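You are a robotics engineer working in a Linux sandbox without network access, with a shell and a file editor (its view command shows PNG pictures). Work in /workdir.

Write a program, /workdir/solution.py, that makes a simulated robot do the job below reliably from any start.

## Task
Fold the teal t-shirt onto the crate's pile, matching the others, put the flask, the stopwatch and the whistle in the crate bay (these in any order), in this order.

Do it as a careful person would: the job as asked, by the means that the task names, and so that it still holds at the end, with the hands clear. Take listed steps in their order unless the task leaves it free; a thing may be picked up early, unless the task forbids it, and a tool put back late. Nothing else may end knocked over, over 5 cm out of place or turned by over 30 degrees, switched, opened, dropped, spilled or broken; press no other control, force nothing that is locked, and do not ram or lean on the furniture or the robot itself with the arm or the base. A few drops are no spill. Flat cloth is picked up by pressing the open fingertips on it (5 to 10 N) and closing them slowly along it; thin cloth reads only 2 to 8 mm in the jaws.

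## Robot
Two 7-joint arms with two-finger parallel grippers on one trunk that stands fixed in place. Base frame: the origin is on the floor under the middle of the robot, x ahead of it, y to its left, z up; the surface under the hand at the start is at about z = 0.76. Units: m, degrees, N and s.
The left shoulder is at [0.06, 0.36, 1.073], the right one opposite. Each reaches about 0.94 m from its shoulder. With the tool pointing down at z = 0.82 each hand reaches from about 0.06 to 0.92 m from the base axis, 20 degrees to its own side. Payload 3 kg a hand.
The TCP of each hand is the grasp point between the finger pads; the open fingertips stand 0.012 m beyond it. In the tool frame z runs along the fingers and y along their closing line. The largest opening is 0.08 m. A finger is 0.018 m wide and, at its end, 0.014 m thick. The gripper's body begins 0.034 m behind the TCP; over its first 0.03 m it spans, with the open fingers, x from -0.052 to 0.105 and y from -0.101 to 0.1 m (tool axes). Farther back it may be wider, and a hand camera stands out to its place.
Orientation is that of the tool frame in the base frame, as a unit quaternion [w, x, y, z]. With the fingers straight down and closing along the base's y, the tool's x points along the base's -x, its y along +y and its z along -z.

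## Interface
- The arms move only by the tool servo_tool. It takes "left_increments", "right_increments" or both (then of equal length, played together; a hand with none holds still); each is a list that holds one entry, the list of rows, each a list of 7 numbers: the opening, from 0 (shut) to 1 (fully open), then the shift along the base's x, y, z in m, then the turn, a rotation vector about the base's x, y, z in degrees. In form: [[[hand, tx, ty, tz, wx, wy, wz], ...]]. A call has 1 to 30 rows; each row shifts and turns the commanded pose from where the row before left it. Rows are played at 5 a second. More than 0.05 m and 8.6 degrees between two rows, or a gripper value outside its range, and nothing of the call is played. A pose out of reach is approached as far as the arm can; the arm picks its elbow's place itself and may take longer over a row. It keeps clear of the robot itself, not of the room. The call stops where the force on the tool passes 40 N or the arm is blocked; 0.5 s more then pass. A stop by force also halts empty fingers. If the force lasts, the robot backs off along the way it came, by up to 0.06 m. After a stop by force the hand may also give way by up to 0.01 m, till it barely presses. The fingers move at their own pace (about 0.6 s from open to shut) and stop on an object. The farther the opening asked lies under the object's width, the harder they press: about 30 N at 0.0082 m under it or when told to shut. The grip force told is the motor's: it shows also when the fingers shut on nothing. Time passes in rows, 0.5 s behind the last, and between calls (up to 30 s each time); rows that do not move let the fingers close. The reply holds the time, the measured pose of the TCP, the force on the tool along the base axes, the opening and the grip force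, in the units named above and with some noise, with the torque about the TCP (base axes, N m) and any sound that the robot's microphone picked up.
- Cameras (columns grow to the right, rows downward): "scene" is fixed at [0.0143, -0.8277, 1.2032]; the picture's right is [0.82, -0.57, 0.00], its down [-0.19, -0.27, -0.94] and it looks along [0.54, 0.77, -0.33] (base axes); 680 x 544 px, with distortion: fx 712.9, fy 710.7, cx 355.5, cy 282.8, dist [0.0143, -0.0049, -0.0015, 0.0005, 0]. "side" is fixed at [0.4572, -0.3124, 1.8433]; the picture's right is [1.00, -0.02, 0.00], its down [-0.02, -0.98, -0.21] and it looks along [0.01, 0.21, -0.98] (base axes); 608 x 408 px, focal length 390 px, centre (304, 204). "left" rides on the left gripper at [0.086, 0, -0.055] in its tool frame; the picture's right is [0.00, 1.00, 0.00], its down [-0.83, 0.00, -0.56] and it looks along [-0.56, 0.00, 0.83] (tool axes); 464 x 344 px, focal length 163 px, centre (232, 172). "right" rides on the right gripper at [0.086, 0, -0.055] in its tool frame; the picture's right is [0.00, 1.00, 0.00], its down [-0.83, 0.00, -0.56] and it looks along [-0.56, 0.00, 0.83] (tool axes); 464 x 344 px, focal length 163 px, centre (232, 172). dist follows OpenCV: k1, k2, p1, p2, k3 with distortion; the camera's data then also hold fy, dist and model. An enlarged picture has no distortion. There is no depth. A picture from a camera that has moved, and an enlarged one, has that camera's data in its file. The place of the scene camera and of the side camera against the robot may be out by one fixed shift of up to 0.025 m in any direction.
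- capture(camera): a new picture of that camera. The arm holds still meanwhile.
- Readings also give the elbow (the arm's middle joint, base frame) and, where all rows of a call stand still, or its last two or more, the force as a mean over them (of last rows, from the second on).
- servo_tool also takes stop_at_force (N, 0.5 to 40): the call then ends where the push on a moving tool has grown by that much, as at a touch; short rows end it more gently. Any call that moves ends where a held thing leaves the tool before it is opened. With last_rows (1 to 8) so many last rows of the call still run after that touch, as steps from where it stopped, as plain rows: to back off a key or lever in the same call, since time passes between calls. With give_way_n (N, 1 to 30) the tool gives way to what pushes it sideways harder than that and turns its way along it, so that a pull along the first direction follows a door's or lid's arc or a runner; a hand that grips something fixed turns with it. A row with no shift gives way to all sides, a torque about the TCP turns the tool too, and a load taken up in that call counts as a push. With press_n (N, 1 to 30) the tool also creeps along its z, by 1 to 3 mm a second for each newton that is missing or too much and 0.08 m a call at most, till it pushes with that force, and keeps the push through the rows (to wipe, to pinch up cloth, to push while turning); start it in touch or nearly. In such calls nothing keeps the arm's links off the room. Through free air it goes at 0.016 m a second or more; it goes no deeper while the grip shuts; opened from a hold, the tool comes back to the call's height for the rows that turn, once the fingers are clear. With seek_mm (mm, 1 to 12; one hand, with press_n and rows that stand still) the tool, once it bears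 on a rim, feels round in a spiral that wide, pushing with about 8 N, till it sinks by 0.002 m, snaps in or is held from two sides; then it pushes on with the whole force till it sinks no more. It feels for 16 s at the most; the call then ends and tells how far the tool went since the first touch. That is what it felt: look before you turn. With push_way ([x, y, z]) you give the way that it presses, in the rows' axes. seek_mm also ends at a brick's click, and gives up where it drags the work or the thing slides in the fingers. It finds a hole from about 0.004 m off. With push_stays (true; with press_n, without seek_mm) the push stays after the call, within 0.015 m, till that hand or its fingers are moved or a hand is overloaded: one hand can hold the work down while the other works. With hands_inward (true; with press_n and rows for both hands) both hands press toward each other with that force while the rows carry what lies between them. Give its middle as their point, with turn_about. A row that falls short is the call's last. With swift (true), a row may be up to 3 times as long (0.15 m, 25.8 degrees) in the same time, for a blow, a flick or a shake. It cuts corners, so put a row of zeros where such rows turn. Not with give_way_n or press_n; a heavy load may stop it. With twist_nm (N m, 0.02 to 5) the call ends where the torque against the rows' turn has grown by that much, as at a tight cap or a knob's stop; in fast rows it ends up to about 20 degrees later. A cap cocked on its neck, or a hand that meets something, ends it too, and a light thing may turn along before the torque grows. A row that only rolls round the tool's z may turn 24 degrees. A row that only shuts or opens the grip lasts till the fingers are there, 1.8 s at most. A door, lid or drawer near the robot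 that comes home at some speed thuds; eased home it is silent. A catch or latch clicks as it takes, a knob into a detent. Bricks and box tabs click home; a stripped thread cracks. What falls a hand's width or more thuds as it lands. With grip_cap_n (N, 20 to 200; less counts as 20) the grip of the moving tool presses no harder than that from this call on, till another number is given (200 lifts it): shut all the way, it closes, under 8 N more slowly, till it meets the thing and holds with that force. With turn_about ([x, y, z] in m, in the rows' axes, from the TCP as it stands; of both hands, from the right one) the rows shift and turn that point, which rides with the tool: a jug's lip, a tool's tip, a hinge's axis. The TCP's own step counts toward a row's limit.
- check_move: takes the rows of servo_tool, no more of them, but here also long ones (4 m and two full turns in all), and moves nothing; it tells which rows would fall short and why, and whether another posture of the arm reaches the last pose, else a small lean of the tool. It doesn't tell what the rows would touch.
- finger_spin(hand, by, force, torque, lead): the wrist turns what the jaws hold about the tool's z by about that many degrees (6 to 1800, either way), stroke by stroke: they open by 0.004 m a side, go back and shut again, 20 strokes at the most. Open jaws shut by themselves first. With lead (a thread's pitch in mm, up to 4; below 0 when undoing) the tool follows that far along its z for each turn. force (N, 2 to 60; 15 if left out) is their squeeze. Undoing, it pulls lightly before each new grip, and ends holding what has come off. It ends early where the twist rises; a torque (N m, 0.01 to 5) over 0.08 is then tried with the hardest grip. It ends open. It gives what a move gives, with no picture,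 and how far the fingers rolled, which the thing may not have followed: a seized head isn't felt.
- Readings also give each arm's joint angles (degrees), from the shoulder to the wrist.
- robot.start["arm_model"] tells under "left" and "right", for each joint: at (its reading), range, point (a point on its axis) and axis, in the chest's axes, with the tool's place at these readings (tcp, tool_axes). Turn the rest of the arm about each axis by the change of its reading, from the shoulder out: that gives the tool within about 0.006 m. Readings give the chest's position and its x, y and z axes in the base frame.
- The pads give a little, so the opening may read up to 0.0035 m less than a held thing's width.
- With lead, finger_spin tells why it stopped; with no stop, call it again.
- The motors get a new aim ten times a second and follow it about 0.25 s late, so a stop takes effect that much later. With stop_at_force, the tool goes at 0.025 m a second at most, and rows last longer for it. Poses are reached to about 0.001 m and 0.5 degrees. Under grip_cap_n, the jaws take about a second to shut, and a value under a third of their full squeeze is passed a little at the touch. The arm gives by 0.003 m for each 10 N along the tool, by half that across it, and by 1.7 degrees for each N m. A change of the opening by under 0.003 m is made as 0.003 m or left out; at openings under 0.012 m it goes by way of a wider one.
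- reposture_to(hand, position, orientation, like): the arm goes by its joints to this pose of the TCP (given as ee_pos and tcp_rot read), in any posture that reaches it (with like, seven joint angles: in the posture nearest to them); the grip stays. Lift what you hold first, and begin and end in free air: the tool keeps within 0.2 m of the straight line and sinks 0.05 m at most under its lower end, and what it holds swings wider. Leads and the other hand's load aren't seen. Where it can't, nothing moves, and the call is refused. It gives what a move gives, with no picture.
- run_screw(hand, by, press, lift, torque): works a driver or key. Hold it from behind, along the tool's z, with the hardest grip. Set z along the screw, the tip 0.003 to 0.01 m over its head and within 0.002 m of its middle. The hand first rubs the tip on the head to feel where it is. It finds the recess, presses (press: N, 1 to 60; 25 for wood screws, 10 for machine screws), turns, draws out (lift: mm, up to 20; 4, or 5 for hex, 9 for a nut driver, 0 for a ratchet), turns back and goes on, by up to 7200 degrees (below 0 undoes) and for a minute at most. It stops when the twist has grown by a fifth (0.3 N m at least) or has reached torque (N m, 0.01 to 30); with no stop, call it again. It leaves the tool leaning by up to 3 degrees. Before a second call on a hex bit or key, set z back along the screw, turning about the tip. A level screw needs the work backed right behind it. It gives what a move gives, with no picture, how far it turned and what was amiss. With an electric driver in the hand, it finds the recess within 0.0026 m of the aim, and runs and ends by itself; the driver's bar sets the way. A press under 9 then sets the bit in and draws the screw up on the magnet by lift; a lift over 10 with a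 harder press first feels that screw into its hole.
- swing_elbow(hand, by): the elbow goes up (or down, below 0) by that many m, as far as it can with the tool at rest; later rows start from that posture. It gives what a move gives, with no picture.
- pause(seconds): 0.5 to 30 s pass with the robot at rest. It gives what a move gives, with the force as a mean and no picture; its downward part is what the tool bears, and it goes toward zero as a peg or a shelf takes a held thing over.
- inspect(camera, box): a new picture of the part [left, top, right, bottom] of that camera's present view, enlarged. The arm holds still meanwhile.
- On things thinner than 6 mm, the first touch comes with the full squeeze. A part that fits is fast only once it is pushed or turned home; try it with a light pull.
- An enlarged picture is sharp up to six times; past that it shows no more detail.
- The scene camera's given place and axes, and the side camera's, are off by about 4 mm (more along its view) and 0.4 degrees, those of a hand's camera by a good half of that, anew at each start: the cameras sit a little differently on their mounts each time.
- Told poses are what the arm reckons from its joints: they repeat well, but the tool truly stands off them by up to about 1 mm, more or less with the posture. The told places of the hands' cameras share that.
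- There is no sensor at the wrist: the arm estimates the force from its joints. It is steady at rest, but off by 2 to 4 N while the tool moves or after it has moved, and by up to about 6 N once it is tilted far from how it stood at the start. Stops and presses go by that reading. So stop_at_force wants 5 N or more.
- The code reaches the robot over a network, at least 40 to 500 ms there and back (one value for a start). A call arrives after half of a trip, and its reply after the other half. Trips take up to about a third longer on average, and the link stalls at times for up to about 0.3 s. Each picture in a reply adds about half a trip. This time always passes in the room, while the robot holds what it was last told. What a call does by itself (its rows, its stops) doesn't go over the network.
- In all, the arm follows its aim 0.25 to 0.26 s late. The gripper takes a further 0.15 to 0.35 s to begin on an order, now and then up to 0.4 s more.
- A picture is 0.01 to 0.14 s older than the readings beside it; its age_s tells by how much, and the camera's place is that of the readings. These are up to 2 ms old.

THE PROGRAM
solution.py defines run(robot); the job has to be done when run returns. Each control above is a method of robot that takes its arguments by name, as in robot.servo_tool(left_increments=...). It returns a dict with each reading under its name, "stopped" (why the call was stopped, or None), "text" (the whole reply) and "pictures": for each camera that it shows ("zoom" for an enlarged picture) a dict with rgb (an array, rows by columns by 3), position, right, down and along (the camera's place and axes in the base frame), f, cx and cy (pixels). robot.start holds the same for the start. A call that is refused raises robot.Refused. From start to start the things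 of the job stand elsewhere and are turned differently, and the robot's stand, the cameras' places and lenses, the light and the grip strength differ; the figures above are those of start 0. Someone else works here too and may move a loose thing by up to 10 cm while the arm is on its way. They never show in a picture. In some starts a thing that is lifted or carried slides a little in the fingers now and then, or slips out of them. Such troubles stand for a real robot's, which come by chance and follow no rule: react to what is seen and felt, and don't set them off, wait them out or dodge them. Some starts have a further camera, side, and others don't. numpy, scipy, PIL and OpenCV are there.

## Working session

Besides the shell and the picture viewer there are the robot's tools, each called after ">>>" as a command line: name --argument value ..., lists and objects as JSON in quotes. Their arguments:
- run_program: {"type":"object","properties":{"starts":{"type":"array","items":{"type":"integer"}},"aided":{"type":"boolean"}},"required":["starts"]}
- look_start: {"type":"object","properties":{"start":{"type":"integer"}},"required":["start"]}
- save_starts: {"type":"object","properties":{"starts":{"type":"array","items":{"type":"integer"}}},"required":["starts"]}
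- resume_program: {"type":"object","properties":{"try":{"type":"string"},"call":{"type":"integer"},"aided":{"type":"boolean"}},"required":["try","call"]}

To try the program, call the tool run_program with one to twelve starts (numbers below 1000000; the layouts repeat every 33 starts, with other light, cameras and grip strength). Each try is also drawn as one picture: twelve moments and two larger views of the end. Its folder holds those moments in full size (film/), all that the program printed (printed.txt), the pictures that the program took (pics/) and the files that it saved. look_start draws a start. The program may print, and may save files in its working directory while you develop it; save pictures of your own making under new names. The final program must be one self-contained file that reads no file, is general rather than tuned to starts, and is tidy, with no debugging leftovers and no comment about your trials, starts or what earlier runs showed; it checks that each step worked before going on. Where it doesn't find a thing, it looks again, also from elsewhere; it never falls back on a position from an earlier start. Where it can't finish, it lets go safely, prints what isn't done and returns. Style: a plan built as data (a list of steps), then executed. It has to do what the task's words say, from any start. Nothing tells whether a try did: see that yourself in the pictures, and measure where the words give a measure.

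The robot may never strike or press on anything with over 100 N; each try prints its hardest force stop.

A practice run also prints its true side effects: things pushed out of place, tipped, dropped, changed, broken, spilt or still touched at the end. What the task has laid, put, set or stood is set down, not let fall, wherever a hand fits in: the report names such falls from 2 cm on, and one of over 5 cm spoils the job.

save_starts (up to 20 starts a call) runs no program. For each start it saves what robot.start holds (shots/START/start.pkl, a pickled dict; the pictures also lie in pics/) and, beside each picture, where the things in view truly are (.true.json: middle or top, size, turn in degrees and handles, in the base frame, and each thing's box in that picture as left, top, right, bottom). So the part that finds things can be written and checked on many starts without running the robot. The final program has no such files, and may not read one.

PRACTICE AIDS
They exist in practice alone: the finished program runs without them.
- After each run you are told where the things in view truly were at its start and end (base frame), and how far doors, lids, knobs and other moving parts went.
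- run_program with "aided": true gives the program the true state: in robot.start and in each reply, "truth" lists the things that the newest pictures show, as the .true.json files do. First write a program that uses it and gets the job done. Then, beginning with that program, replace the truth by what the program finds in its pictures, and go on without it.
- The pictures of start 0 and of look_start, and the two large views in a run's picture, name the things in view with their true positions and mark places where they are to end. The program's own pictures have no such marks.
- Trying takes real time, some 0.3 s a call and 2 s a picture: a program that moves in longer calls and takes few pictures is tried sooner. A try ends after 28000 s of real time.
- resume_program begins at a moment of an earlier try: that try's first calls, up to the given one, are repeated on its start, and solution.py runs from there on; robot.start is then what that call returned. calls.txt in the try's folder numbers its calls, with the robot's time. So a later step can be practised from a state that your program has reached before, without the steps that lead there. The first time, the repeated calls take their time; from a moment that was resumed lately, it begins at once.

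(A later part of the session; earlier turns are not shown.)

View /workdir/tmp/a.png

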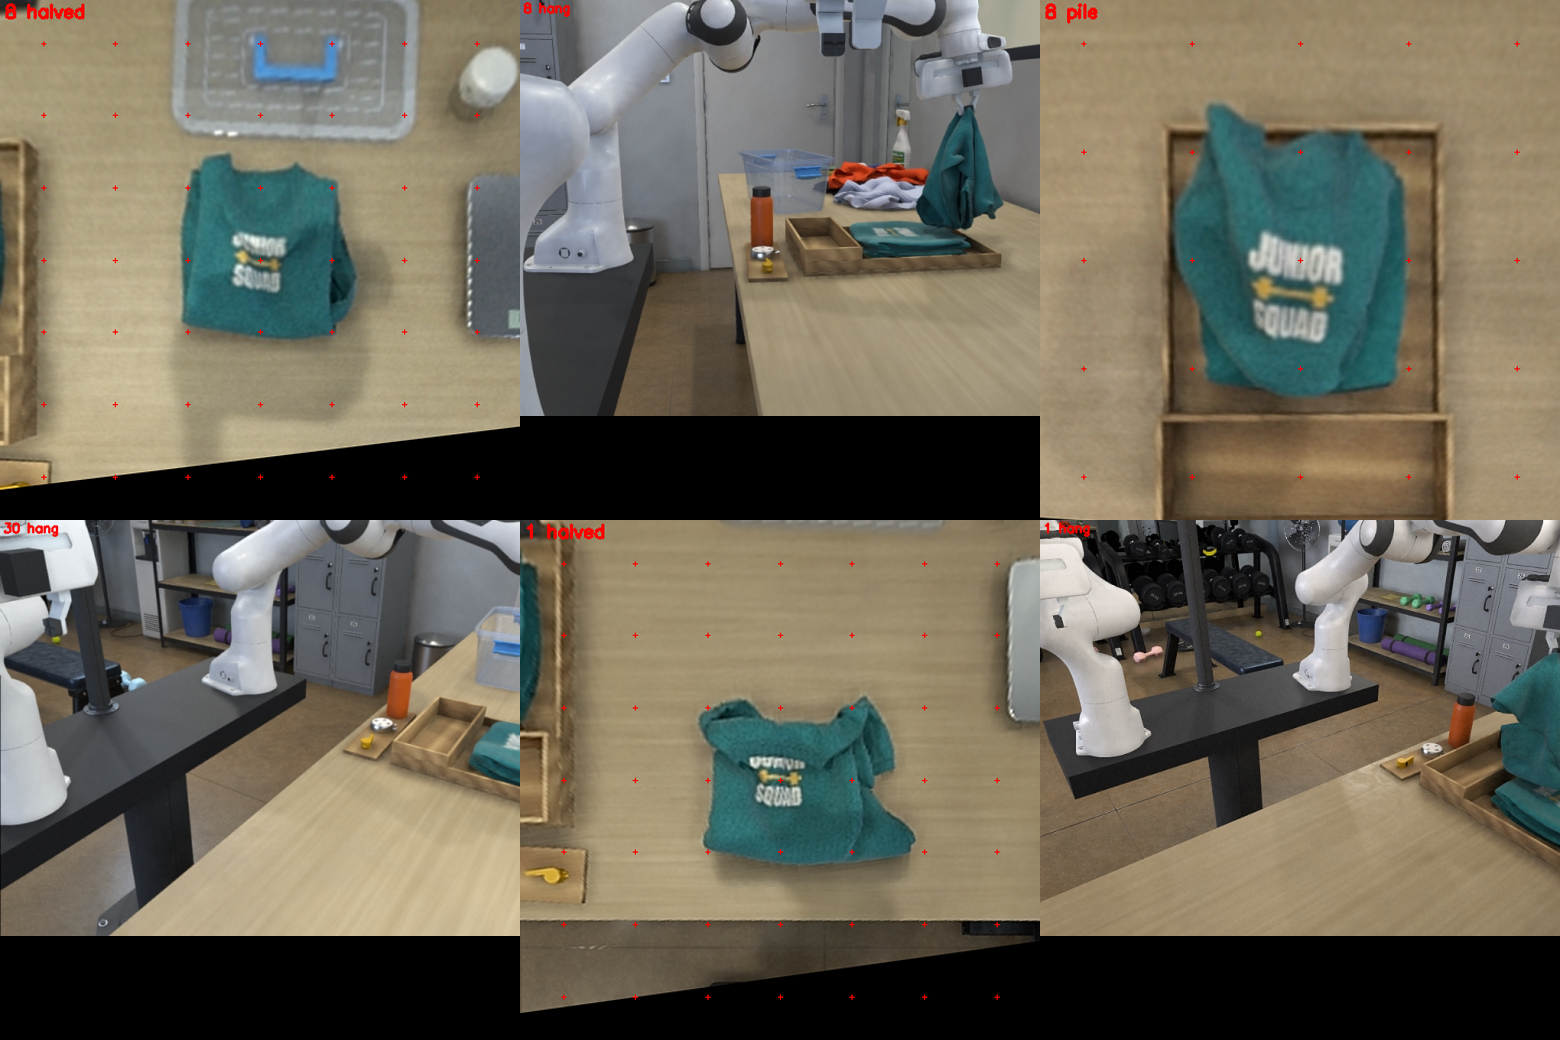

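```bash
cd /workdir && ls && ls runs | tail -20 && cat src/a_motion.py
```

```text
dev
pics
runs
shots
solution.py
src
start0
tmp
tools_sheet.py
004_start8
004_start9
005_start11
005_start18
005_start29
005_start32
005_start8
005_start9
006_start11
006_start18
006_start23
006_start29
006_start32
006_start9
007_start1
007_start16
007_start21
007_start30
007_start8
007_start9
import numpy as np
import cv2
from scipy import ndimage, optimize
from scipy.spatial.transform import Rotation

HANDS = ('left', 'right')
SHOULDER = {'left': np.array([0.06, 0.36, 1.073]), 'right': np.array([0.06, -0.36, 1.073])}
YAW_RANGE = {'left': (-200.0, 110.0), 'right': (-110.0, 200.0)}
ARM_SPAN = 0.712
TABLE = 0.76
DOWN = np.diag([-1.0, 1.0, -1.0])
ROW_SHIFT, ROW_TURN = 0.048, 8.0
BODY = np.array([[x, y, -0.036] for x in (-0.036, 0.036) for y in (-0.1, -0.05, 0.0, 0.05, 0.1)]
                + [[0.105, y, -0.034] for y in (-0.025, 0.025)] + [[-0.052, 0.0, -0.04]])


class Trouble(Exception):
    """A step cannot be finished."""


def tool(p):
    """Tool axes of a pose [x, y, z, yaw, lean x, lean y, opening]; the fingers point towards the lean."""
    lean = Rotation.from_rotvec([p[5], -p[4], 0.0], degrees=True)
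    return (lean * Rotation.from_euler('z', p[3], degrees=True)).as_matrix() @ DOWN


def pose(xy, z, yaw, lean=(0.0, 0.0), grip=0.0):
    return np.array([xy[0], xy[1], z, yaw, lean[0], lean[1], grip], float)


def unit(v):
    v = np.asarray(v, float)
    return v / max(np.linalg.norm(v), 1e-9)


def heading(v):
    return np.degrees(np.arctan2(v[1], v[0]))


def direction(angle):
    return np.array([np.cos(np.radians(angle)), np.sin(np.radians(angle))])


def wrap(angle, period=360.0):
    return (angle + period / 2) % period - period / 2


def other(hand):
    return HANDS[1 - HANDS.index(hand)]


def slack(hand, p):
    """By how many metres the wrist stays inside the arm's span at pose p."""
    along = tool(p)[:, 2]
    out = p[:3] - 0.2069 * along - SHOULDER[hand]
    wrist = out - 0.088 * unit(out - (out @ along) * along)
    return ARM_SPAN - np.linalg.norm(wrist)


def body(p):
    """Points on the outside of the gripper's body and camera."""
    return p[:3] + BODY @ tool(p).T


def bearing(hand, xy):
    return heading(np.asarray(xy[:2]) - SHOULDER[hand][:2])


def wrist_allows(hand, xy, yaw):
    low, high = YAW_RANGE[hand]
    return low <= yaw - bearing(hand, xy) <= high


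def reach(hand, xy, z, yaw, grip=0.0, level=False, floor=TABLE, lean=(0.0, 0.0), most=66):
    """The pose at this place that leans least from the given lean; level keeps the closing line level."""
    out, along = direction(bearing(hand, xy)), direction(yaw)
    along = along * (1 if along @ out >= 0 else -1)
    best, most_room = pose(xy, z, yaw, lean, grip), -np.inf
    for angle in range(0, most + 1, 2):
        for way in [along] if level else [out, unit(out + along), along]:
            p = pose(xy, z, yaw, np.add(lean, angle * way), grip)
            room = slack(hand, p)
            if room > most_room and (angle == 0 or body(p)[:, 2].min() > floor + 0.007):
                best, most_room = p, room
                if room >= 0:
                    return p
    return best


class Arms:
    """Moves both arms through waypoints of the form [x, y, z, yaw, lean x, lean y, opening]."""

    def __init__(self, robot):
        self.robot = robot
        self.reading = robot.start
        self.aim = {h: pose(self.place(h), self.place(h)[2], 0.0, grip=1.0) for h in HANDS}

    def place(self, hand):
        return np.array(self.reading[hand + '_ee_pos'], float)

    def axes(self, hand):
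        w, x, y, z = self.reading[hand + '_tcp_rot']
        return Rotation.from_quat([x, y, z, w]).as_matrix()

    def width(self, hand):
        return self.reading[hand + '_width']

    def at(self, hand, **change):
        """The hand's present aim, with some of its entries changed."""
        p = self.aim[hand].copy()
        for name, value in change.items():
            p[('x', 'y', 'z', 'yaw', 'lean_x', 'lean_y', 'grip').index(name)] = value
        return p

    def send(self, rows, **options):
        lists = {h + '_increments': [[[float(v) for v in row] for row in r]] for h, r in rows.items()}
        self.reading = self.robot.servo_tool(**lists, **options)
        return self.reading['stopped']

    def follow(self, legs, **options):
        """Each leg is a dict of goal poses by hand, with 'step' (m a row) and 'rows' (at least) if wanted."""
        hands = [h for h in HANDS if any(h in leg for leg in legs)]
        scale = 3.0 if options.get('swift') else 1.0
        track = {h: [self.aim[h]] for h in hands}
        for leg in legs:
            moves = {h: np.asarray(leg.get(h, track[h][-1]), float) - track[h][-1] for h in hands}
            step = min(leg.get('step', 1.0), ROW_SHIFT * scale)
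            count = max(max(np.linalg.norm(m[:3]) / step, np.hypot(abs(m[3]) + 0.3 * np.hypot(m[4], m[5]), np.hypot(m[4], m[5])) / ROW_TURN / scale) for m in moves.values())
            count = max(int(np.ceil(count - 1e-6)), leg.get('rows', 1))
            for h in hands:
                first = track[h][-1]
                track[h] += [first + moves[h] * (i + 1) / count for i in range(count)]
        total = len(track[hands[0]]) - 1
        for begin in range(1, total + 1, 27):
            part = {h: track[h][begin:begin + 27] for h in hands}
            rows = {h: self.rows_through(h, part[h], scale) for h in hands}
            longest = max(len(r) for r in rows.values())
            rows = {h: [[r[0][0], 0, 0, 0, 0, 0, 0]] * (longest - len(r)) + r for h, r in rows.items()}
            stopped = self.send(rows, **options)
            for h in hands:
                self.aim[h] = part[h][-1].copy()
                if stopped or np.linalg.norm(self.place(h) - self.aim[h][:3]) > 0.02:
                    self.settle_aim(h, part[h])
                    stopped = stopped or 'short of the goal'
            if stopped:
                return stopped
        return None

    def settle_aim(self, hand, poses):
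        """After a move that ended early, take the aim from where the hand really is."""
        now, axes = self.place(hand), self.axes(hand)
        near = min(poses, key=lambda p: np.linalg.norm(p[:3] - now) + 0.1 * np.linalg.norm(tool(p) - axes))
        lean = np.degrees(np.arccos(np.clip(-axes[2, 2], -1, 1))) * unit(axes[:2, 2])
        upright = DOWN @ tool(pose(now, 0.0, 0.0, lean)).T @ axes
        yaw = heading(upright[:2, 1]) - 90.0
        self.aim[hand] = pose(now, now[2], near[3] + wrap(yaw - near[3]), lean, near[6])

    def rows_through(self, hand, poses, scale):
        place, axes, rows = self.place(hand), self.axes(hand), []
        for p in poses:
            goal = tool(p)
            shift, turn = p[:3] - place, Rotation.from_matrix(goal @ axes.T).as_rotvec(degrees=True)
            over = max(np.linalg.norm(shift) / 0.0497, np.linalg.norm(turn) / 8.55) / scale
            parts = max(int(np.ceil(over)), 1)
            rows += [[np.clip(p[6], 0, 1), *(shift / parts), *(turn / parts)]] * parts
            place, axes = p[:3], goal
        return rows

    def pinch(self, hands, push=7):
        """Presses the open fingertips on the cloth and closes them slowly along it."""
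        steps = [1, 1, 1, 1, 1, 0.8, 0.6, 0.4, 0.2, 0, 0]
        self.send({h: [[self.aim[h][6] * s, 0, 0, 0, 0, 0, 0] for s in steps] for h in hands}, press_n=push)
        for h in hands:
            self.aim[h][:3], self.aim[h][6] = self.place(h), 0.0
```

```bash
cd /workdir && cat dev/h1.py && cat dev/e3.py && cat dev/sheet.py
```

```text
# ---- experiment harness (development only)
import os, time, pickle
def start_no(): return int(os.getcwd().split('start')[-1].split('_')[0])
class X(Arms):
    def __init__(s, robot):
        super().__init__(robot); s.t0 = time.time(); s.n = 0; s.T = {}; s.f = open('log.txt', 'w'); s.take(robot.start)
        s.take(robot.capture(camera='right'))
        bay = s.T['crate bay']; s.o = np.array(bay['top'][:2]); s.yaw = bay['yaw'] + 90
        s.ex, s.ey = direction(s.yaw), direction(s.yaw + 90)
    def W(s, x, y): return s.o + x * s.ex + y * s.ey
    def B(s, p): d = np.asarray(p)[..., :2] - s.o; return np.stack([d @ s.ex, d @ s.ey], -1)
    def take(s, rep):
        for t in rep.get('truth') or []:
            if t['name'] == 'folded teal t-shirt' and t['centre'][2] < 0.79: continue
            s.T[t['name']] = t
    def log(s, *a): print('%5.0f %5.1f' % (time.time() - s.t0, s.reading['time_s']), *a, file=s.f, flush=True)
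    def send(s, rows, **o):
        st = super().send(rows, **o); s.take(s.reading)
        s.log('   ', len(next(iter(rows.values()))), st or '', *['%s %s w%.4f f%s' % (h[0], np.round(s.place(h), 3), s.width(h), s.reading[h + '_force']) for h in rows])
        return st
    def shirt(s):
        t = s.T['teal t-shirt']; return np.array(t['own_corners'])[:, :2], np.array(t['neck'])[:2]
    def tell(s, tag):
        t = s.T['teal t-shirt']; r = lambda p: np.round(s.B(np.array(p)), 3).tolist()
        s.log('##', tag, 'own', r(t['own_corners']), 'neck', r(t['neck']), 'top', t['top_z'], 'open', t['lies_open'], 'corners', r(t['corners']), {k: v for k, v in t.items() if k not in ('own_corners', 'neck', 'top_z', 'lies_open', 'corners', 'box', 'name', 'centre')})
    def snap(s, cam, tag, c=None, z=0.765, half=0.36):
        rep = s.robot.capture(camera=cam); s.take(rep); pic = rep['pictures'][cam]; s.n += 1; s.tell(tag); s.pic = pic
        pickle.dump({'pic': pic, 'truth': rep.get('truth'), 'T': dict(s.T)}, open('%02d_%s.pkl' % (s.n, tag), 'wb'))
        im = pic['rgb'][:, :, ::-1].copy() if c is None else ortho(pic, c, half, half / 240, z, s.yaw)
        cv2.putText(im, '%d %s' % (start_no(), tag), (4, 16), 0, 0.55, (0, 0, 255), 2)
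        cv2.imwrite('v%02d_%s.png' % (s.n, tag), im)
    def park(s, h):
        return pose([0.40, 0.42 if h == 'left' else -0.50], 1.15, 0, grip=s.aim[h][6])
    def overview(s, tag, c, h='right', z=1.2, half=0.36, zz=0.765):
        az = heading(c - SHOULDER[h][:2]) * 0.5
        for t in (16, 12, 8, 4, 0, -5, -10, -15, -20):
            p = pose(c + (0.067 - (16 - t) * 0.009) * direction(az), z, az, -t * direction(az), 1.0)
            if slack(h, p) > 0.01: break
        legs = [{k: s.at(k, z=max(s.aim[k][2], 0.92)) for k in HANDS}]
        legs.append({h: p, other(h): s.park(other(h))})
        s.go(legs[:1]) if min(s.aim[k][2] for k in HANDS) < 0.84 else None
        s.go(legs[1:]); s.snap(h, tag, c, zz, half)
    def go(s, legs, **o):
        st = s.follow(legs, **o)
        if st: s.log('STOPPED', st, {h: [round(slack(h, l[h]), 3) for l in legs if h in l] for h in HANDS}, [l[:200] for l in s.reading['text'].split('\n') if not l.startswith(('left_', 'right_', 'chest', 'time_s', 'truth', 'left joints', 'right joints'))][:2])
        return st
    def grab(s, spots, op=0.5, z=0.78, over=0.85, push=8):
        """spots: hand -> (xy, yaw, inward, lean)"""
        todo = {h: (*v, *[np.zeros(2)] * (4 - len(v))) for h, v in spots.items()}
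        for k in range(3):
            low = {h: reach(h, v[0] + k * 0.008 * v[2], z, v[1], op + 0.1 * k, True, lean=v[3], floor=z - 0.015) for h, v in todo.items()}
            up = {h: np.array([*p[:2], over if k == 0 else z + 0.02, *p[3:]]) for h, p in low.items()}
            s.go([{**up, 'rows': 4}, {**low, 'step': 0.035}]); t = s.reading['time_s']; s.pinch(list(todo), push + k)
            s.log('PINCH try', k, 'dur %.1f' % (s.reading['time_s'] - t), *['%s w%.4f z%.4f lean%s slack%.3f' % (h, s.width(h), s.place(h)[2], s.aim[h][4:6].round(), slack(h, low[h])) for h in todo])
            todo = {h: v for h, v in todo.items() if not 0.0012 < s.width(h) < 0.025}
            if not todo: return
        raise Trouble('no pinch')
    def let_go(s, hands, op=0.4, up=0.07, sweep=None):
        legs = [{**{h: s.at(h, grip=op) for h in hands}, 'rows': 2}, {**{h: s.at(h, grip=op) for h in hands}, 'rows': 2}]
        d = np.zeros(7) if sweep is None else np.array([*sweep, 0, 0, 0, 0, 0])
        if sweep is not None: legs.append({**{h: s.at(h, grip=op) + d for h in hands}, 'step': 0.02})
        s.go(legs + [{h: s.at(h, grip=op, z=s.aim[h][2] + up) + d for h in hands}])
    def arc(s, goals, apex, z1=0.79, step=0.035):
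        legs = []
        for f, k in ((0.15, 0.5), (0.5, 1.0), (0.85, 0.55), (1.0, 0.0)):
            leg = {'step': step}
            for h, g in goals.items():
                a = s.aim[h]
                leg[h] = reach(h, a[:2] + f * (g - a[:2]), a[2] + f * (z1 - a[2]) + k * apex, a[3], lean=a[4:6])
            legs.append(leg)
        return s.go(legs)
def ortho(pic, c, half, res, z, yaw):
    n = int(round(2 * half / res)); a = (np.arange(n) - n / 2) * res
    A, Bb = np.meshgrid(-a, -a, indexing='ij'); cs, sn = np.cos(np.radians(yaw)), np.sin(np.radians(yaw))
    d = np.stack([c[0] + cs * A - sn * Bb, c[1] + sn * A + cs * Bb, np.full_like(A, z)], -1) - pic['position']
    w = np.maximum(d @ pic['along'], 1e-3)
    im = cv2.remap(np.ascontiguousarray(pic['rgb'][:, :, ::-1]), (pic['cx'] - .5 + pic['f'] * (d @ pic['right']) / w).astype('f4'), (pic['cy'] - .5 + pic['f'] * (d @ pic['down']) / w).astype('f4'), cv2.INTER_CUBIC)
    for g in np.arange(-.3, .31, .1):
        for k in np.arange(-.3, .31, .1): cv2.drawMarker(im, (int(n / 2 + g / res), int(n / 2 + k / res)), (0, 0, 255), cv2.MARKER_CROSS, 4)
    return im
def teal_points(pic, c, half=0.36, z=0.765):
    rgb = cv2.GaussianBlur(pic['rgb'].astype('f4'), (0, 0), 0.7); r, g, b = rgb[..., 0], rgb[..., 1], rgb[..., 2]
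    m = (((g + b) / 2 - r > 0.16 * (g + b) / 2 + 3) & (b < 1.3 * g + 4) & (b > 0.7 * g)).astype('f4')
    a = np.arange(-half, half, 0.002); A, Bb = np.meshgrid(a, a, indexing='ij')
    d = np.stack([c[0] + A, c[1] + Bb, np.full_like(A, z)], -1) - pic['position']; w = np.maximum(d @ pic['along'], 1e-3)
    M = cv2.remap(m, (pic['cx'] - .5 + pic['f'] * (d @ pic['right']) / w).astype('f4'), (pic['cy'] - .5 + pic['f'] * (d @ pic['down']) / w).astype('f4'), cv2.INTER_LINEAR) > 0.5
    L, n = ndimage.label(ndimage.binary_opening(M, iterations=2)); k = 1 + np.argmax(np.bincount(L[(np.hypot(A, Bb) < 0.15) & (L > 0)], minlength=2)[1:])
    M = ndimage.binary_fill_holes(L == k)
    return np.stack([c[0] + A[M], c[1] + Bb[M]], -1)
def pair(x, half, lean=0):
    def two(bx, z, hf=half, **k):
        bx = max(bx, 0.325 - x.o[0])
        return {'left': reach('left', x.W(bx, x.cy + hf), z, -90, lean=-lean * x.ey), 'right': reach('right', x.W(bx, x.cy - hf), z, 90, lean=lean * x.ey), **k}
    return two
def radial_yaw(h, p, near):
    return near + np.clip(wrap(bearing(h, p) - near, 180), -60, 60)
def c1(x):
    oc, neck = x.shirt(); a = oc[2] + [0.01, -0.01]
    x.go([{'right': pose(a, 0.92, 90, grip=0.6), 'left': pose(x.W(-0.1, -0.3), 1.02, -90, grip=0.6)}])
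    x.grab({'right': (a, 90)}, 0.6, 0.783)
    x.go([{'right': x.at('right', y=a[1] - 0.08, z=0.86)}])
    x.take(x.robot.capture(camera='left')); oc, neck = x.shirt(); d = oc[3] + [-0.015, 0.005]
    yaw = next((y for y in (-90, -80, -70, -60, -50, -200) if slack('left', reach('left', d, 0.775, y, level=True)) >= 0), -200)
    if yaw == -200: yaw = bearing('left', d) - 180
    x.grab({'left': (d, yaw)}, 0.6, 0.783)
    two = pair(x, 0.225)
    x.go([two(-0.1, 1.05, 0.17), two(-0.17, 1.13), two(-0.17, 1.04), two(-0.13, 0.94), two(0.0, 0.85), two(0.14, 0.82)])
    x.let_go(HANDS, 0.7); x.overview('c1', x.W(0.0, x.cy))
def hem_hang(x):
    oc, neck = x.shirt()
    l, r = (oc[0], oc[1]) if x.B(oc[0])[1] > x.B(oc[1])[1] else (oc[1], oc[0])
    u = unit(l - r); v = np.array([u[1], -u[0]])
    x.go([{'right': pose(r, 0.98, 90, grip=0.5), 'left': pose(l, 0.98, -90, grip=0.5)}])
    x.grab({'left': (l - 0.016 * u + 0.008 * v, -90, v), 'right': (r + 0.016 * u + 0.008 * v, 90, v)})
    two = pair(x, np.linalg.norm(l - r) / 2 - 0.016)
    x.go([two(-0.05, 1.0), two(-0.13, 1.27)])
    return two
def see(x, tag, c=None):
    c = x.W(0.05, x.cy) if c is None else c
    x.overview(tag, c); x.Q = x.B(teal_points(x.pic, c)); return x.Q
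def edge_at(Q, bx, sgn, band=0.012): return sgn * np.percentile(sgn * Q[abs(Q[:, 0] - bx) < band, 1], 99.5)
def away(x, h):
    if np.linalg.norm(x.aim[h][:2] - x.park(h)[:2]) > 0.05:
        x.go([{h: x.at(h, z=max(1.0, x.aim[h][2]))}, {h: x.park(h)}])
def one_fold(x, a, b, yaw, k=0.4, z1=0.787, op=0.5, h='right', z=0.78, step=0.035):
    away(x, other(h)); d = unit(b - a)
    if yaw == 0 and min(slack(h, reach(h, p, 0.775, 0, level=True)) for p in (a, b)) < 0: yaw = 180
    x.grab({h: (a, yaw, d)}, op, z); x.arc({h: b}, k * np.linalg.norm(b - a), z1, step); x.let_go([h])
def mirror_fold(x, bx, sgn, mid, half=0.106):
    e = edge_at(x.Q, bx, sgn) - sgn * 0.008
    x.log('fold at', round(bx, 3), 'edge', round(e - mid, 3))
    if abs(e - mid) > half + 0.01: one_fold(x, x.W(bx, e), x.W(bx, 2 * (mid + sgn * half) - e - sgn * 0.004), 0)
def half_two(x, top, mid, hem):
    two = lambda bx, z, **k: {'left': reach('left', x.W(bx, mid + 0.088), z, -90, lean=-12 * x.ey), 'right': reach('right', x.W(bx, mid - 0.088), z, 90, lean=12 * x.ey), **k}
    sh = top + 0.028
    x.go([{'right': pose(x.W(sh, mid - 0.16), 0.98, 90, grip=0.5), 'left': pose(x.W(sh, mid + 0.16), 0.98, -90, grip=0.5)}])
    x.grab({'left': (x.W(sh, mid + 0.088), -90, x.ex, -12 * x.ey), 'right': (x.W(sh, mid - 0.088), 90, x.ex, 12 * x.ey)}, z=0.783)
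    far = max(b for b in np.arange(-0.1, 0.4, 0.005) if slack('left', two(b, 0.80)['left']) >= 0)
    end = top + 0.48 - 0.035; back = max(0, end - far); end -= back; x.log('back', back, 'end', end)
    fold = top + 0.24 - back
    x.go([two(sh - back + 0.02, 0.87, step=0.035), two(fold - 0.08, 0.94, step=0.035), two(fold, 0.96, step=0.035), two(end - 0.06, 0.87, step=0.035), two(end, 0.80, step=0.03)])
    x.let_go(HANDS); return fold
def carry1(x, swing):
    pile = np.array(x.T['folded teal t-shirt']['centre'][:2]); h = 'left'; away(x, 'right'); Q = x.Q
    mid = (np.percentile(Q[:, 1], 2) + np.percentile(Q[:, 1], 98)) / 2; a = x.W(Q[abs(Q[:, 1] - mid) < 0.02, 0].min() + 0.008, mid)
    x.grab({h: (a, -90, x.ex)}, 0.6, z=0.785, push=10); ln = x.aim[h][4:6].copy()
    P = lambda xy, z, **k: {h: reach(h, xy, z, -90, lean=ln, floor=0.83), **k}; e = x.ex
    far = max(b for b in np.arange(-0.1, 0.126, 0.005) if slack(h, P(pile + b * e, 1.03)[h]) >= 0); x.log('far', far)
    x.go([P(a + 0.02 * e, 0.86, step=0.03), P(a + 0.06 * e, 1.0, step=0.03), P(a + 0.06 * e, 1.09), P(pile + (far - (0.15 if swing else 0)) * e, 1.08, step=0.035)])
    x.snap('scene', 'hang')
    if swing: x.go([P(pile + (far - 0.01) * e, 1.06), P(pile + far * e, 1.01), P(pile + (far - 0.03) * e, 0.96), P(pile - 0.06 * e, 0.885, step=0.025), P(pile - 0.112 * e, 0.845, step=0.02)])
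    else: x.go([P(pile + far * e, 1.03, step=0.02), P(pile + 0.04 * e, 0.955, step=0.025), P(pile - 0.06 * e, 0.875, step=0.025), P(pile - 0.112 * e, 0.845, step=0.02)])
    x.let_go([h]); x.overview('pile', pile, 'left', half=0.24, zz=0.82)
def carry2(x):
    pile = np.array(x.T['folded teal t-shirt']['centre'][:2]); h = 'left'; away(x, 'right'); Q = x.Q
    bx = (np.percentile(Q[:, 0], 2) + np.percentile(Q[:, 0], 98)) / 2; a = x.W(bx, edge_at(Q, bx, 1) - 0.008); e = x.ey
    ln = reach(h, pile - 0.11 * e, 1.03, -180, level=True)[4:6]; x.log('lean', ln)
    x.go([{h: pose(a, 1.0, -180, ln, 0.6)}]); x.grab({h: (a, -180, -e, ln)}, 0.6, z=0.785, push=10)
    P = lambda xy, z, **k: {h: reach(h, xy, z, -180, lean=ln, level=True), **k}
    x.go([P(a - 0.02 * e, 0.86, step=0.03), P(a - 0.04 * e, 1.0, step=0.03), P(a, 1.07), P(pile - 0.115 * e, 1.06, step=0.035)])
    x.snap('scene', 'hang')
    x.go([P(pile - 0.115 * e, 1.01, step=0.02), P(pile - 0.03 * e, 0.94, step=0.025), P(pile + 0.06 * e, 0.87, step=0.025), P(pile + 0.098 * e, 0.845, step=0.02)])
    x.let_go([h]); x.overview('pile', pile, 'left', half=0.24, zz=0.82)
def run(robot):
    x = X(robot); s = start_no(); x.cy = -0.45
    try:
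        c1(x); two = hem_hang(x)
        most = max(b for b in np.arange(0, 0.305, 0.005) if slack('left', two(b, 0.805)['left']) >= 0); x.log('most', most)
        if s in (1, 16):
            far = 0.875 - x.o[0]; t = 0.47 - (far + 0.19); x.log('turn-up', t)
            x.go([two(-0.21, 1.24), two(-0.19, 1.19), two(far - 0.15, 0.79 + t + 0.14), two(far + 0.01, 0.78 + t), two(far - t + 0.015, 0.79, step=0.03)])
        elif most < 0.28: x.go([two(-0.23, 1.25), two(-0.2, 0.95), two(-0.1, 0.85), two(most, 0.805)])
        else: x.go([two(-0.17, 1.25), two(-0.16, 1.2), two(0.1, 0.97), two(most, 0.795)])
        x.let_go(HANDS); Q = see(x, 'c2')
        hem = np.percentile(Q[:, 0], 99.5); mid = (edge_at(Q, hem - 0.06, 1) + edge_at(Q, hem - 0.06, -1)) / 2
        top = hem - 0.478 + (t if s in (1, 16) else 0); x.log('hem', hem, 'mid', mid, 'top', top, 'seen top', Q[:, 0].min())
        if s == 21:
            for sgn in (1, -1): mirror_fold(x, hem - 0.05, sgn, mid)
            see(x, 'low'); one_fold(x, x.W(-0.155, mid), x.W(-0.155 + 0.2, mid), 90, k=0.2, z1=0.80); Q = see(x, 'hitch'); top = Q[:, 0].min()
        for sgn in (1, -1): mirror_fold(x, max(top + 0.145, -0.16), sgn, mid)
        see(x, 'sleeves')
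        if s != 21:
            for sgn in (1, -1): mirror_fold(x, hem - {8: 0.03, 9: 0.1, 30: 0.06}.get(s, 0.035), sgn, mid)
            see(x, 'sides')
        if s in (9, 30):
            n = max(top + 0.022, -0.168); b = hem - 0.015 - (n - top - 0.022)
            one_fold(x, x.W(n, mid), x.W(b, mid), 90, z1=0.797, step=0.048 if s == 9 else 0.035)
            fold = top + 0.24
        else: fold = half_two(x, max(top, -0.195), mid, hem)
        see(x, 'halved', x.W(fold + 0.12, mid))
        if s in (16, 21, 9): carry2(x)
        else: carry1(x, s == 1)
    except Exception:
        import traceback; x.log(traceback.format_exc()); print('error')
import sys,glob,cv2,numpy as np
# python3 dev/sheet.py RUN width skip-words starts...
run,w,skip=sys.argv[1],int(sys.argv[2]),sys.argv[3].split(',')
rows=[]
for s in sys.argv[4:]:
    fs=[f for f in sorted(glob.glob(f'/workdir/runs/{run}_start{s}/v*.png')) if not any(k and k in f.split('/')[-1] for k in skip)]
    rows.append([cv2.resize(cv2.imread(f),(w,w),interpolation=cv2.INTER_AREA) for f in fs])
n=max(map(len,rows)); out=np.zeros((w*len(rows),w*n,3),np.uint8)
for i,r in enumerate(rows):
    for j,im in enumerate(r): out[i*w:(i+1)*w,j*w:(j+1)*w]=im
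cv2.imwrite('/workdir/tmp/a.png',out)
```

```bash
cd /workdir && python3 dev/sheet.py 007 300 hang 8 1 16 21 9 30 && cat runs/007_start8/log.txt | cut -c1-420 | tail -40
```

```text
  627  87.8     11  r [ 0.538 -0.373  0.776] w0.0032 f[0.6, 0.5, 8.8]
  627  87.8 PINCH try 0 dur 3.0 right w0.0032 z0.7757 lean[0. 0.] slack0.313
  642  90.0     8  r [ 0.536 -0.228  0.785] w0.0032 f[0.5, -0.6, 0.3]
  657  92.0     6  r [ 0.537 -0.226  0.857] w0.0322 f[0.3, -0.4, -0.7]
  662  95.0     8  l [0.399 0.42  1.15 ] w0.0319 f[-0.1, -0.1, -0.6] r [ 0.653 -0.179  1.2  ] w0.0800 f[1.4, 0.8, 1.6]
  663  95.0 ## sleeves own [[0.294, -0.292], [0.291, -0.619], [-0.058, -0.49], [-0.058, -0.451]] neck [-0.137, -0.448] top 0.809 open 0.6 corners [[0.296, -0.622], [0.309, -0.301], [-0.125, -0.358], [-0.118, -0.566]] {}
  663  95.0 fold at 0.304 edge 0.142
  669  98.3     11  r [ 0.839 -0.053  0.78 ] w0.0400 f[0.0, 0.5, 1.9]
  689 101.3     11  r [ 0.843 -0.053  0.777] w0.0029 f[-0.5, -1.3, 9.5]
  689 101.3 PINCH try 0 dur 3.0 right w0.0029 z0.7766 lean[16.  0.] slack0.002
  700 102.9     4  r [ 0.84  -0.13   0.783] w0.0029 f[1.9, 0.3, 1.3]
  714 104.9     6  r [ 0.84  -0.13   0.856] w0.0319 f[1.5, 1.1, 1.5]
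  714 104.9 fold at 0.304 edge -0.14
  721 107.0     7  r [ 0.84  -0.336  0.781] w0.0400 f[-0.9, -0.5, 0.0]
  740 110.2     11  r [ 0.841 -0.336  0.773] w0.0023 f[-2.2, 0.2, 8.8]
  740 110.2 PINCH try 0 dur 3.2 right w0.0023 z0.7731 lean[0. 0.] slack0.014
  749 111.6     4  r [ 0.84  -0.264  0.783] w0.0023 f[-1.8, 0.7, 1.0]
  762 113.7     6  r [ 0.839 -0.265  0.856] w0.0322 f[-0.3, 0.2, 0.8]
  765 116.2     9  l [0.399 0.42  1.15 ] w0.0319 f[0.4, 0.6, 0.1] r [ 0.652 -0.179  1.201] w0.0800 f[-0.5, 1.1, 1.4]
  766 116.2 ## sides own [[0.299, -0.377], [0.291, -0.537], [-0.057, -0.49], [-0.054, -0.453]] neck [-0.137, -0.448] top 0.81 open 0.54 corners [[-0.117, -0.566], [0.319, -0.555], [0.334, -0.358], [-0.125, -0.359]] {}
  770 120.0     12  l [ 0.421 -0.036  0.98 ] w0.0409 f[0.3, -0.2, -0.1] r [ 0.421 -0.355  0.98 ] w0.0400 f[1.2, -0.5, -0.3]
  776 122.2     6  l [ 0.42  -0.108  0.783] w0.0409 f[0.3, -0.1, 0.4] r [ 0.42  -0.285  0.784] w0.0400 f[-1.1, 0.1, 2.2]
  810 126.6     11  l [ 0.421 -0.111  0.777] w0.0026 f[1.5, 0.2, 7.7] r [ 0.421 -0.283  0.777] w0.0029 f[-0.3, -0.8, 8.4]
  810 126.6 PINCH try 0 dur 4.4 left w0.0026 z0.7772 lean[ -0. -12.] slack0.231 right w0.0029 z0.7773 lean[ 0. 12.] slack0.424
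  810 126.6 back 0.026000000000000245 end 0.27500000000000036
  863 131.6     19  l [ 0.81  -0.108  0.797] w0.0026 f[-0.4, -0.1, 0.1] r [ 0.81  -0.284  0.797] w0.0032 f[-0.2, 0.9, 2.8]
  885 133.7     6  l [ 0.81  -0.107  0.868] w0.0316 f[-1.3, -0.5, -0.4] r [ 0.811 -0.284  0.871] w0.0322 f[-0.7, -0.2, 1.5]
  899 137.8     16  l [0.4   0.419 1.151] w0.0316 f[0.9, -0.6, 0.2] r [ 0.685 -0.201  1.199] w0.0800 f[0.0, 0.2, 0.2]
  900 137.8 ## halved own [[0.279, -0.372], [0.257, -0.544], [0.192, -0.556], [0.155, -0.359]] neck [0.315, -0.449] top 0.802 open 0.28 corners [[0.087, -0.557], [0.297, -0.553], [0.314, -0.36], [0.107, -0.344]] {}
  902 140.7     10  r [ 0.399 -0.499  1.15 ] w0.0800 f[-1.4, 0.4, 1.4]
  909 145.0     18  l [ 0.625 -0.204  0.786] w0.0476 f[0.0, 0.4, 1.4]
  956 148.7     11  l [ 0.628 -0.205  0.776] w0.0035 f[1.2, 0.7, 10.4]
  956 148.7 PINCH try 0 dur 3.7 left w0.0035 z0.7762 lean[ 0. -2.] slack0.001
  956 148.7 far 0.1250000000000002
 1015 154.3     25  l [0.854 0.265 1.073] w0.0035 f[0.0, -0.8, -0.3]
 1019 154.3 ## hang own [[0.287, -0.023], [0.305, -0.027], [0.316, -0.039], [0.272, 0.006]] neck [0.362, 0.005] top 1.077 open 0.12 corners [[0.35, -0.078], [0.431, 0.032], [0.234, 0.053], [0.24, -0.064]] {}
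 1058 158.8     18  l [0.621 0.264 0.846] w0.0035 f[1.1, -0.6, 0.7]
 1075 160.8     6  l [0.619 0.264 0.914] w0.0325 f[0.8, 0.3, -1.0]
 1082 163.8     11  l [0.692 0.268 1.199] w0.0800 f[0.1, -0.2, -0.3] r [ 0.4  -0.5   1.15] w0.0800 f[-0.5, 0.7, 0.6]
 1083 163.8 ## pile own [[0.267, -0.025], [0.25, -0.029], [0.288, -0.035], [0.267, 0.009]] neck [0.299, 0.004] top 0.885 open 0.21 corners [[0.286, -0.07], [0.311, 0.088], [0.125, 0.078], [0.081, -0.027]] {}
```

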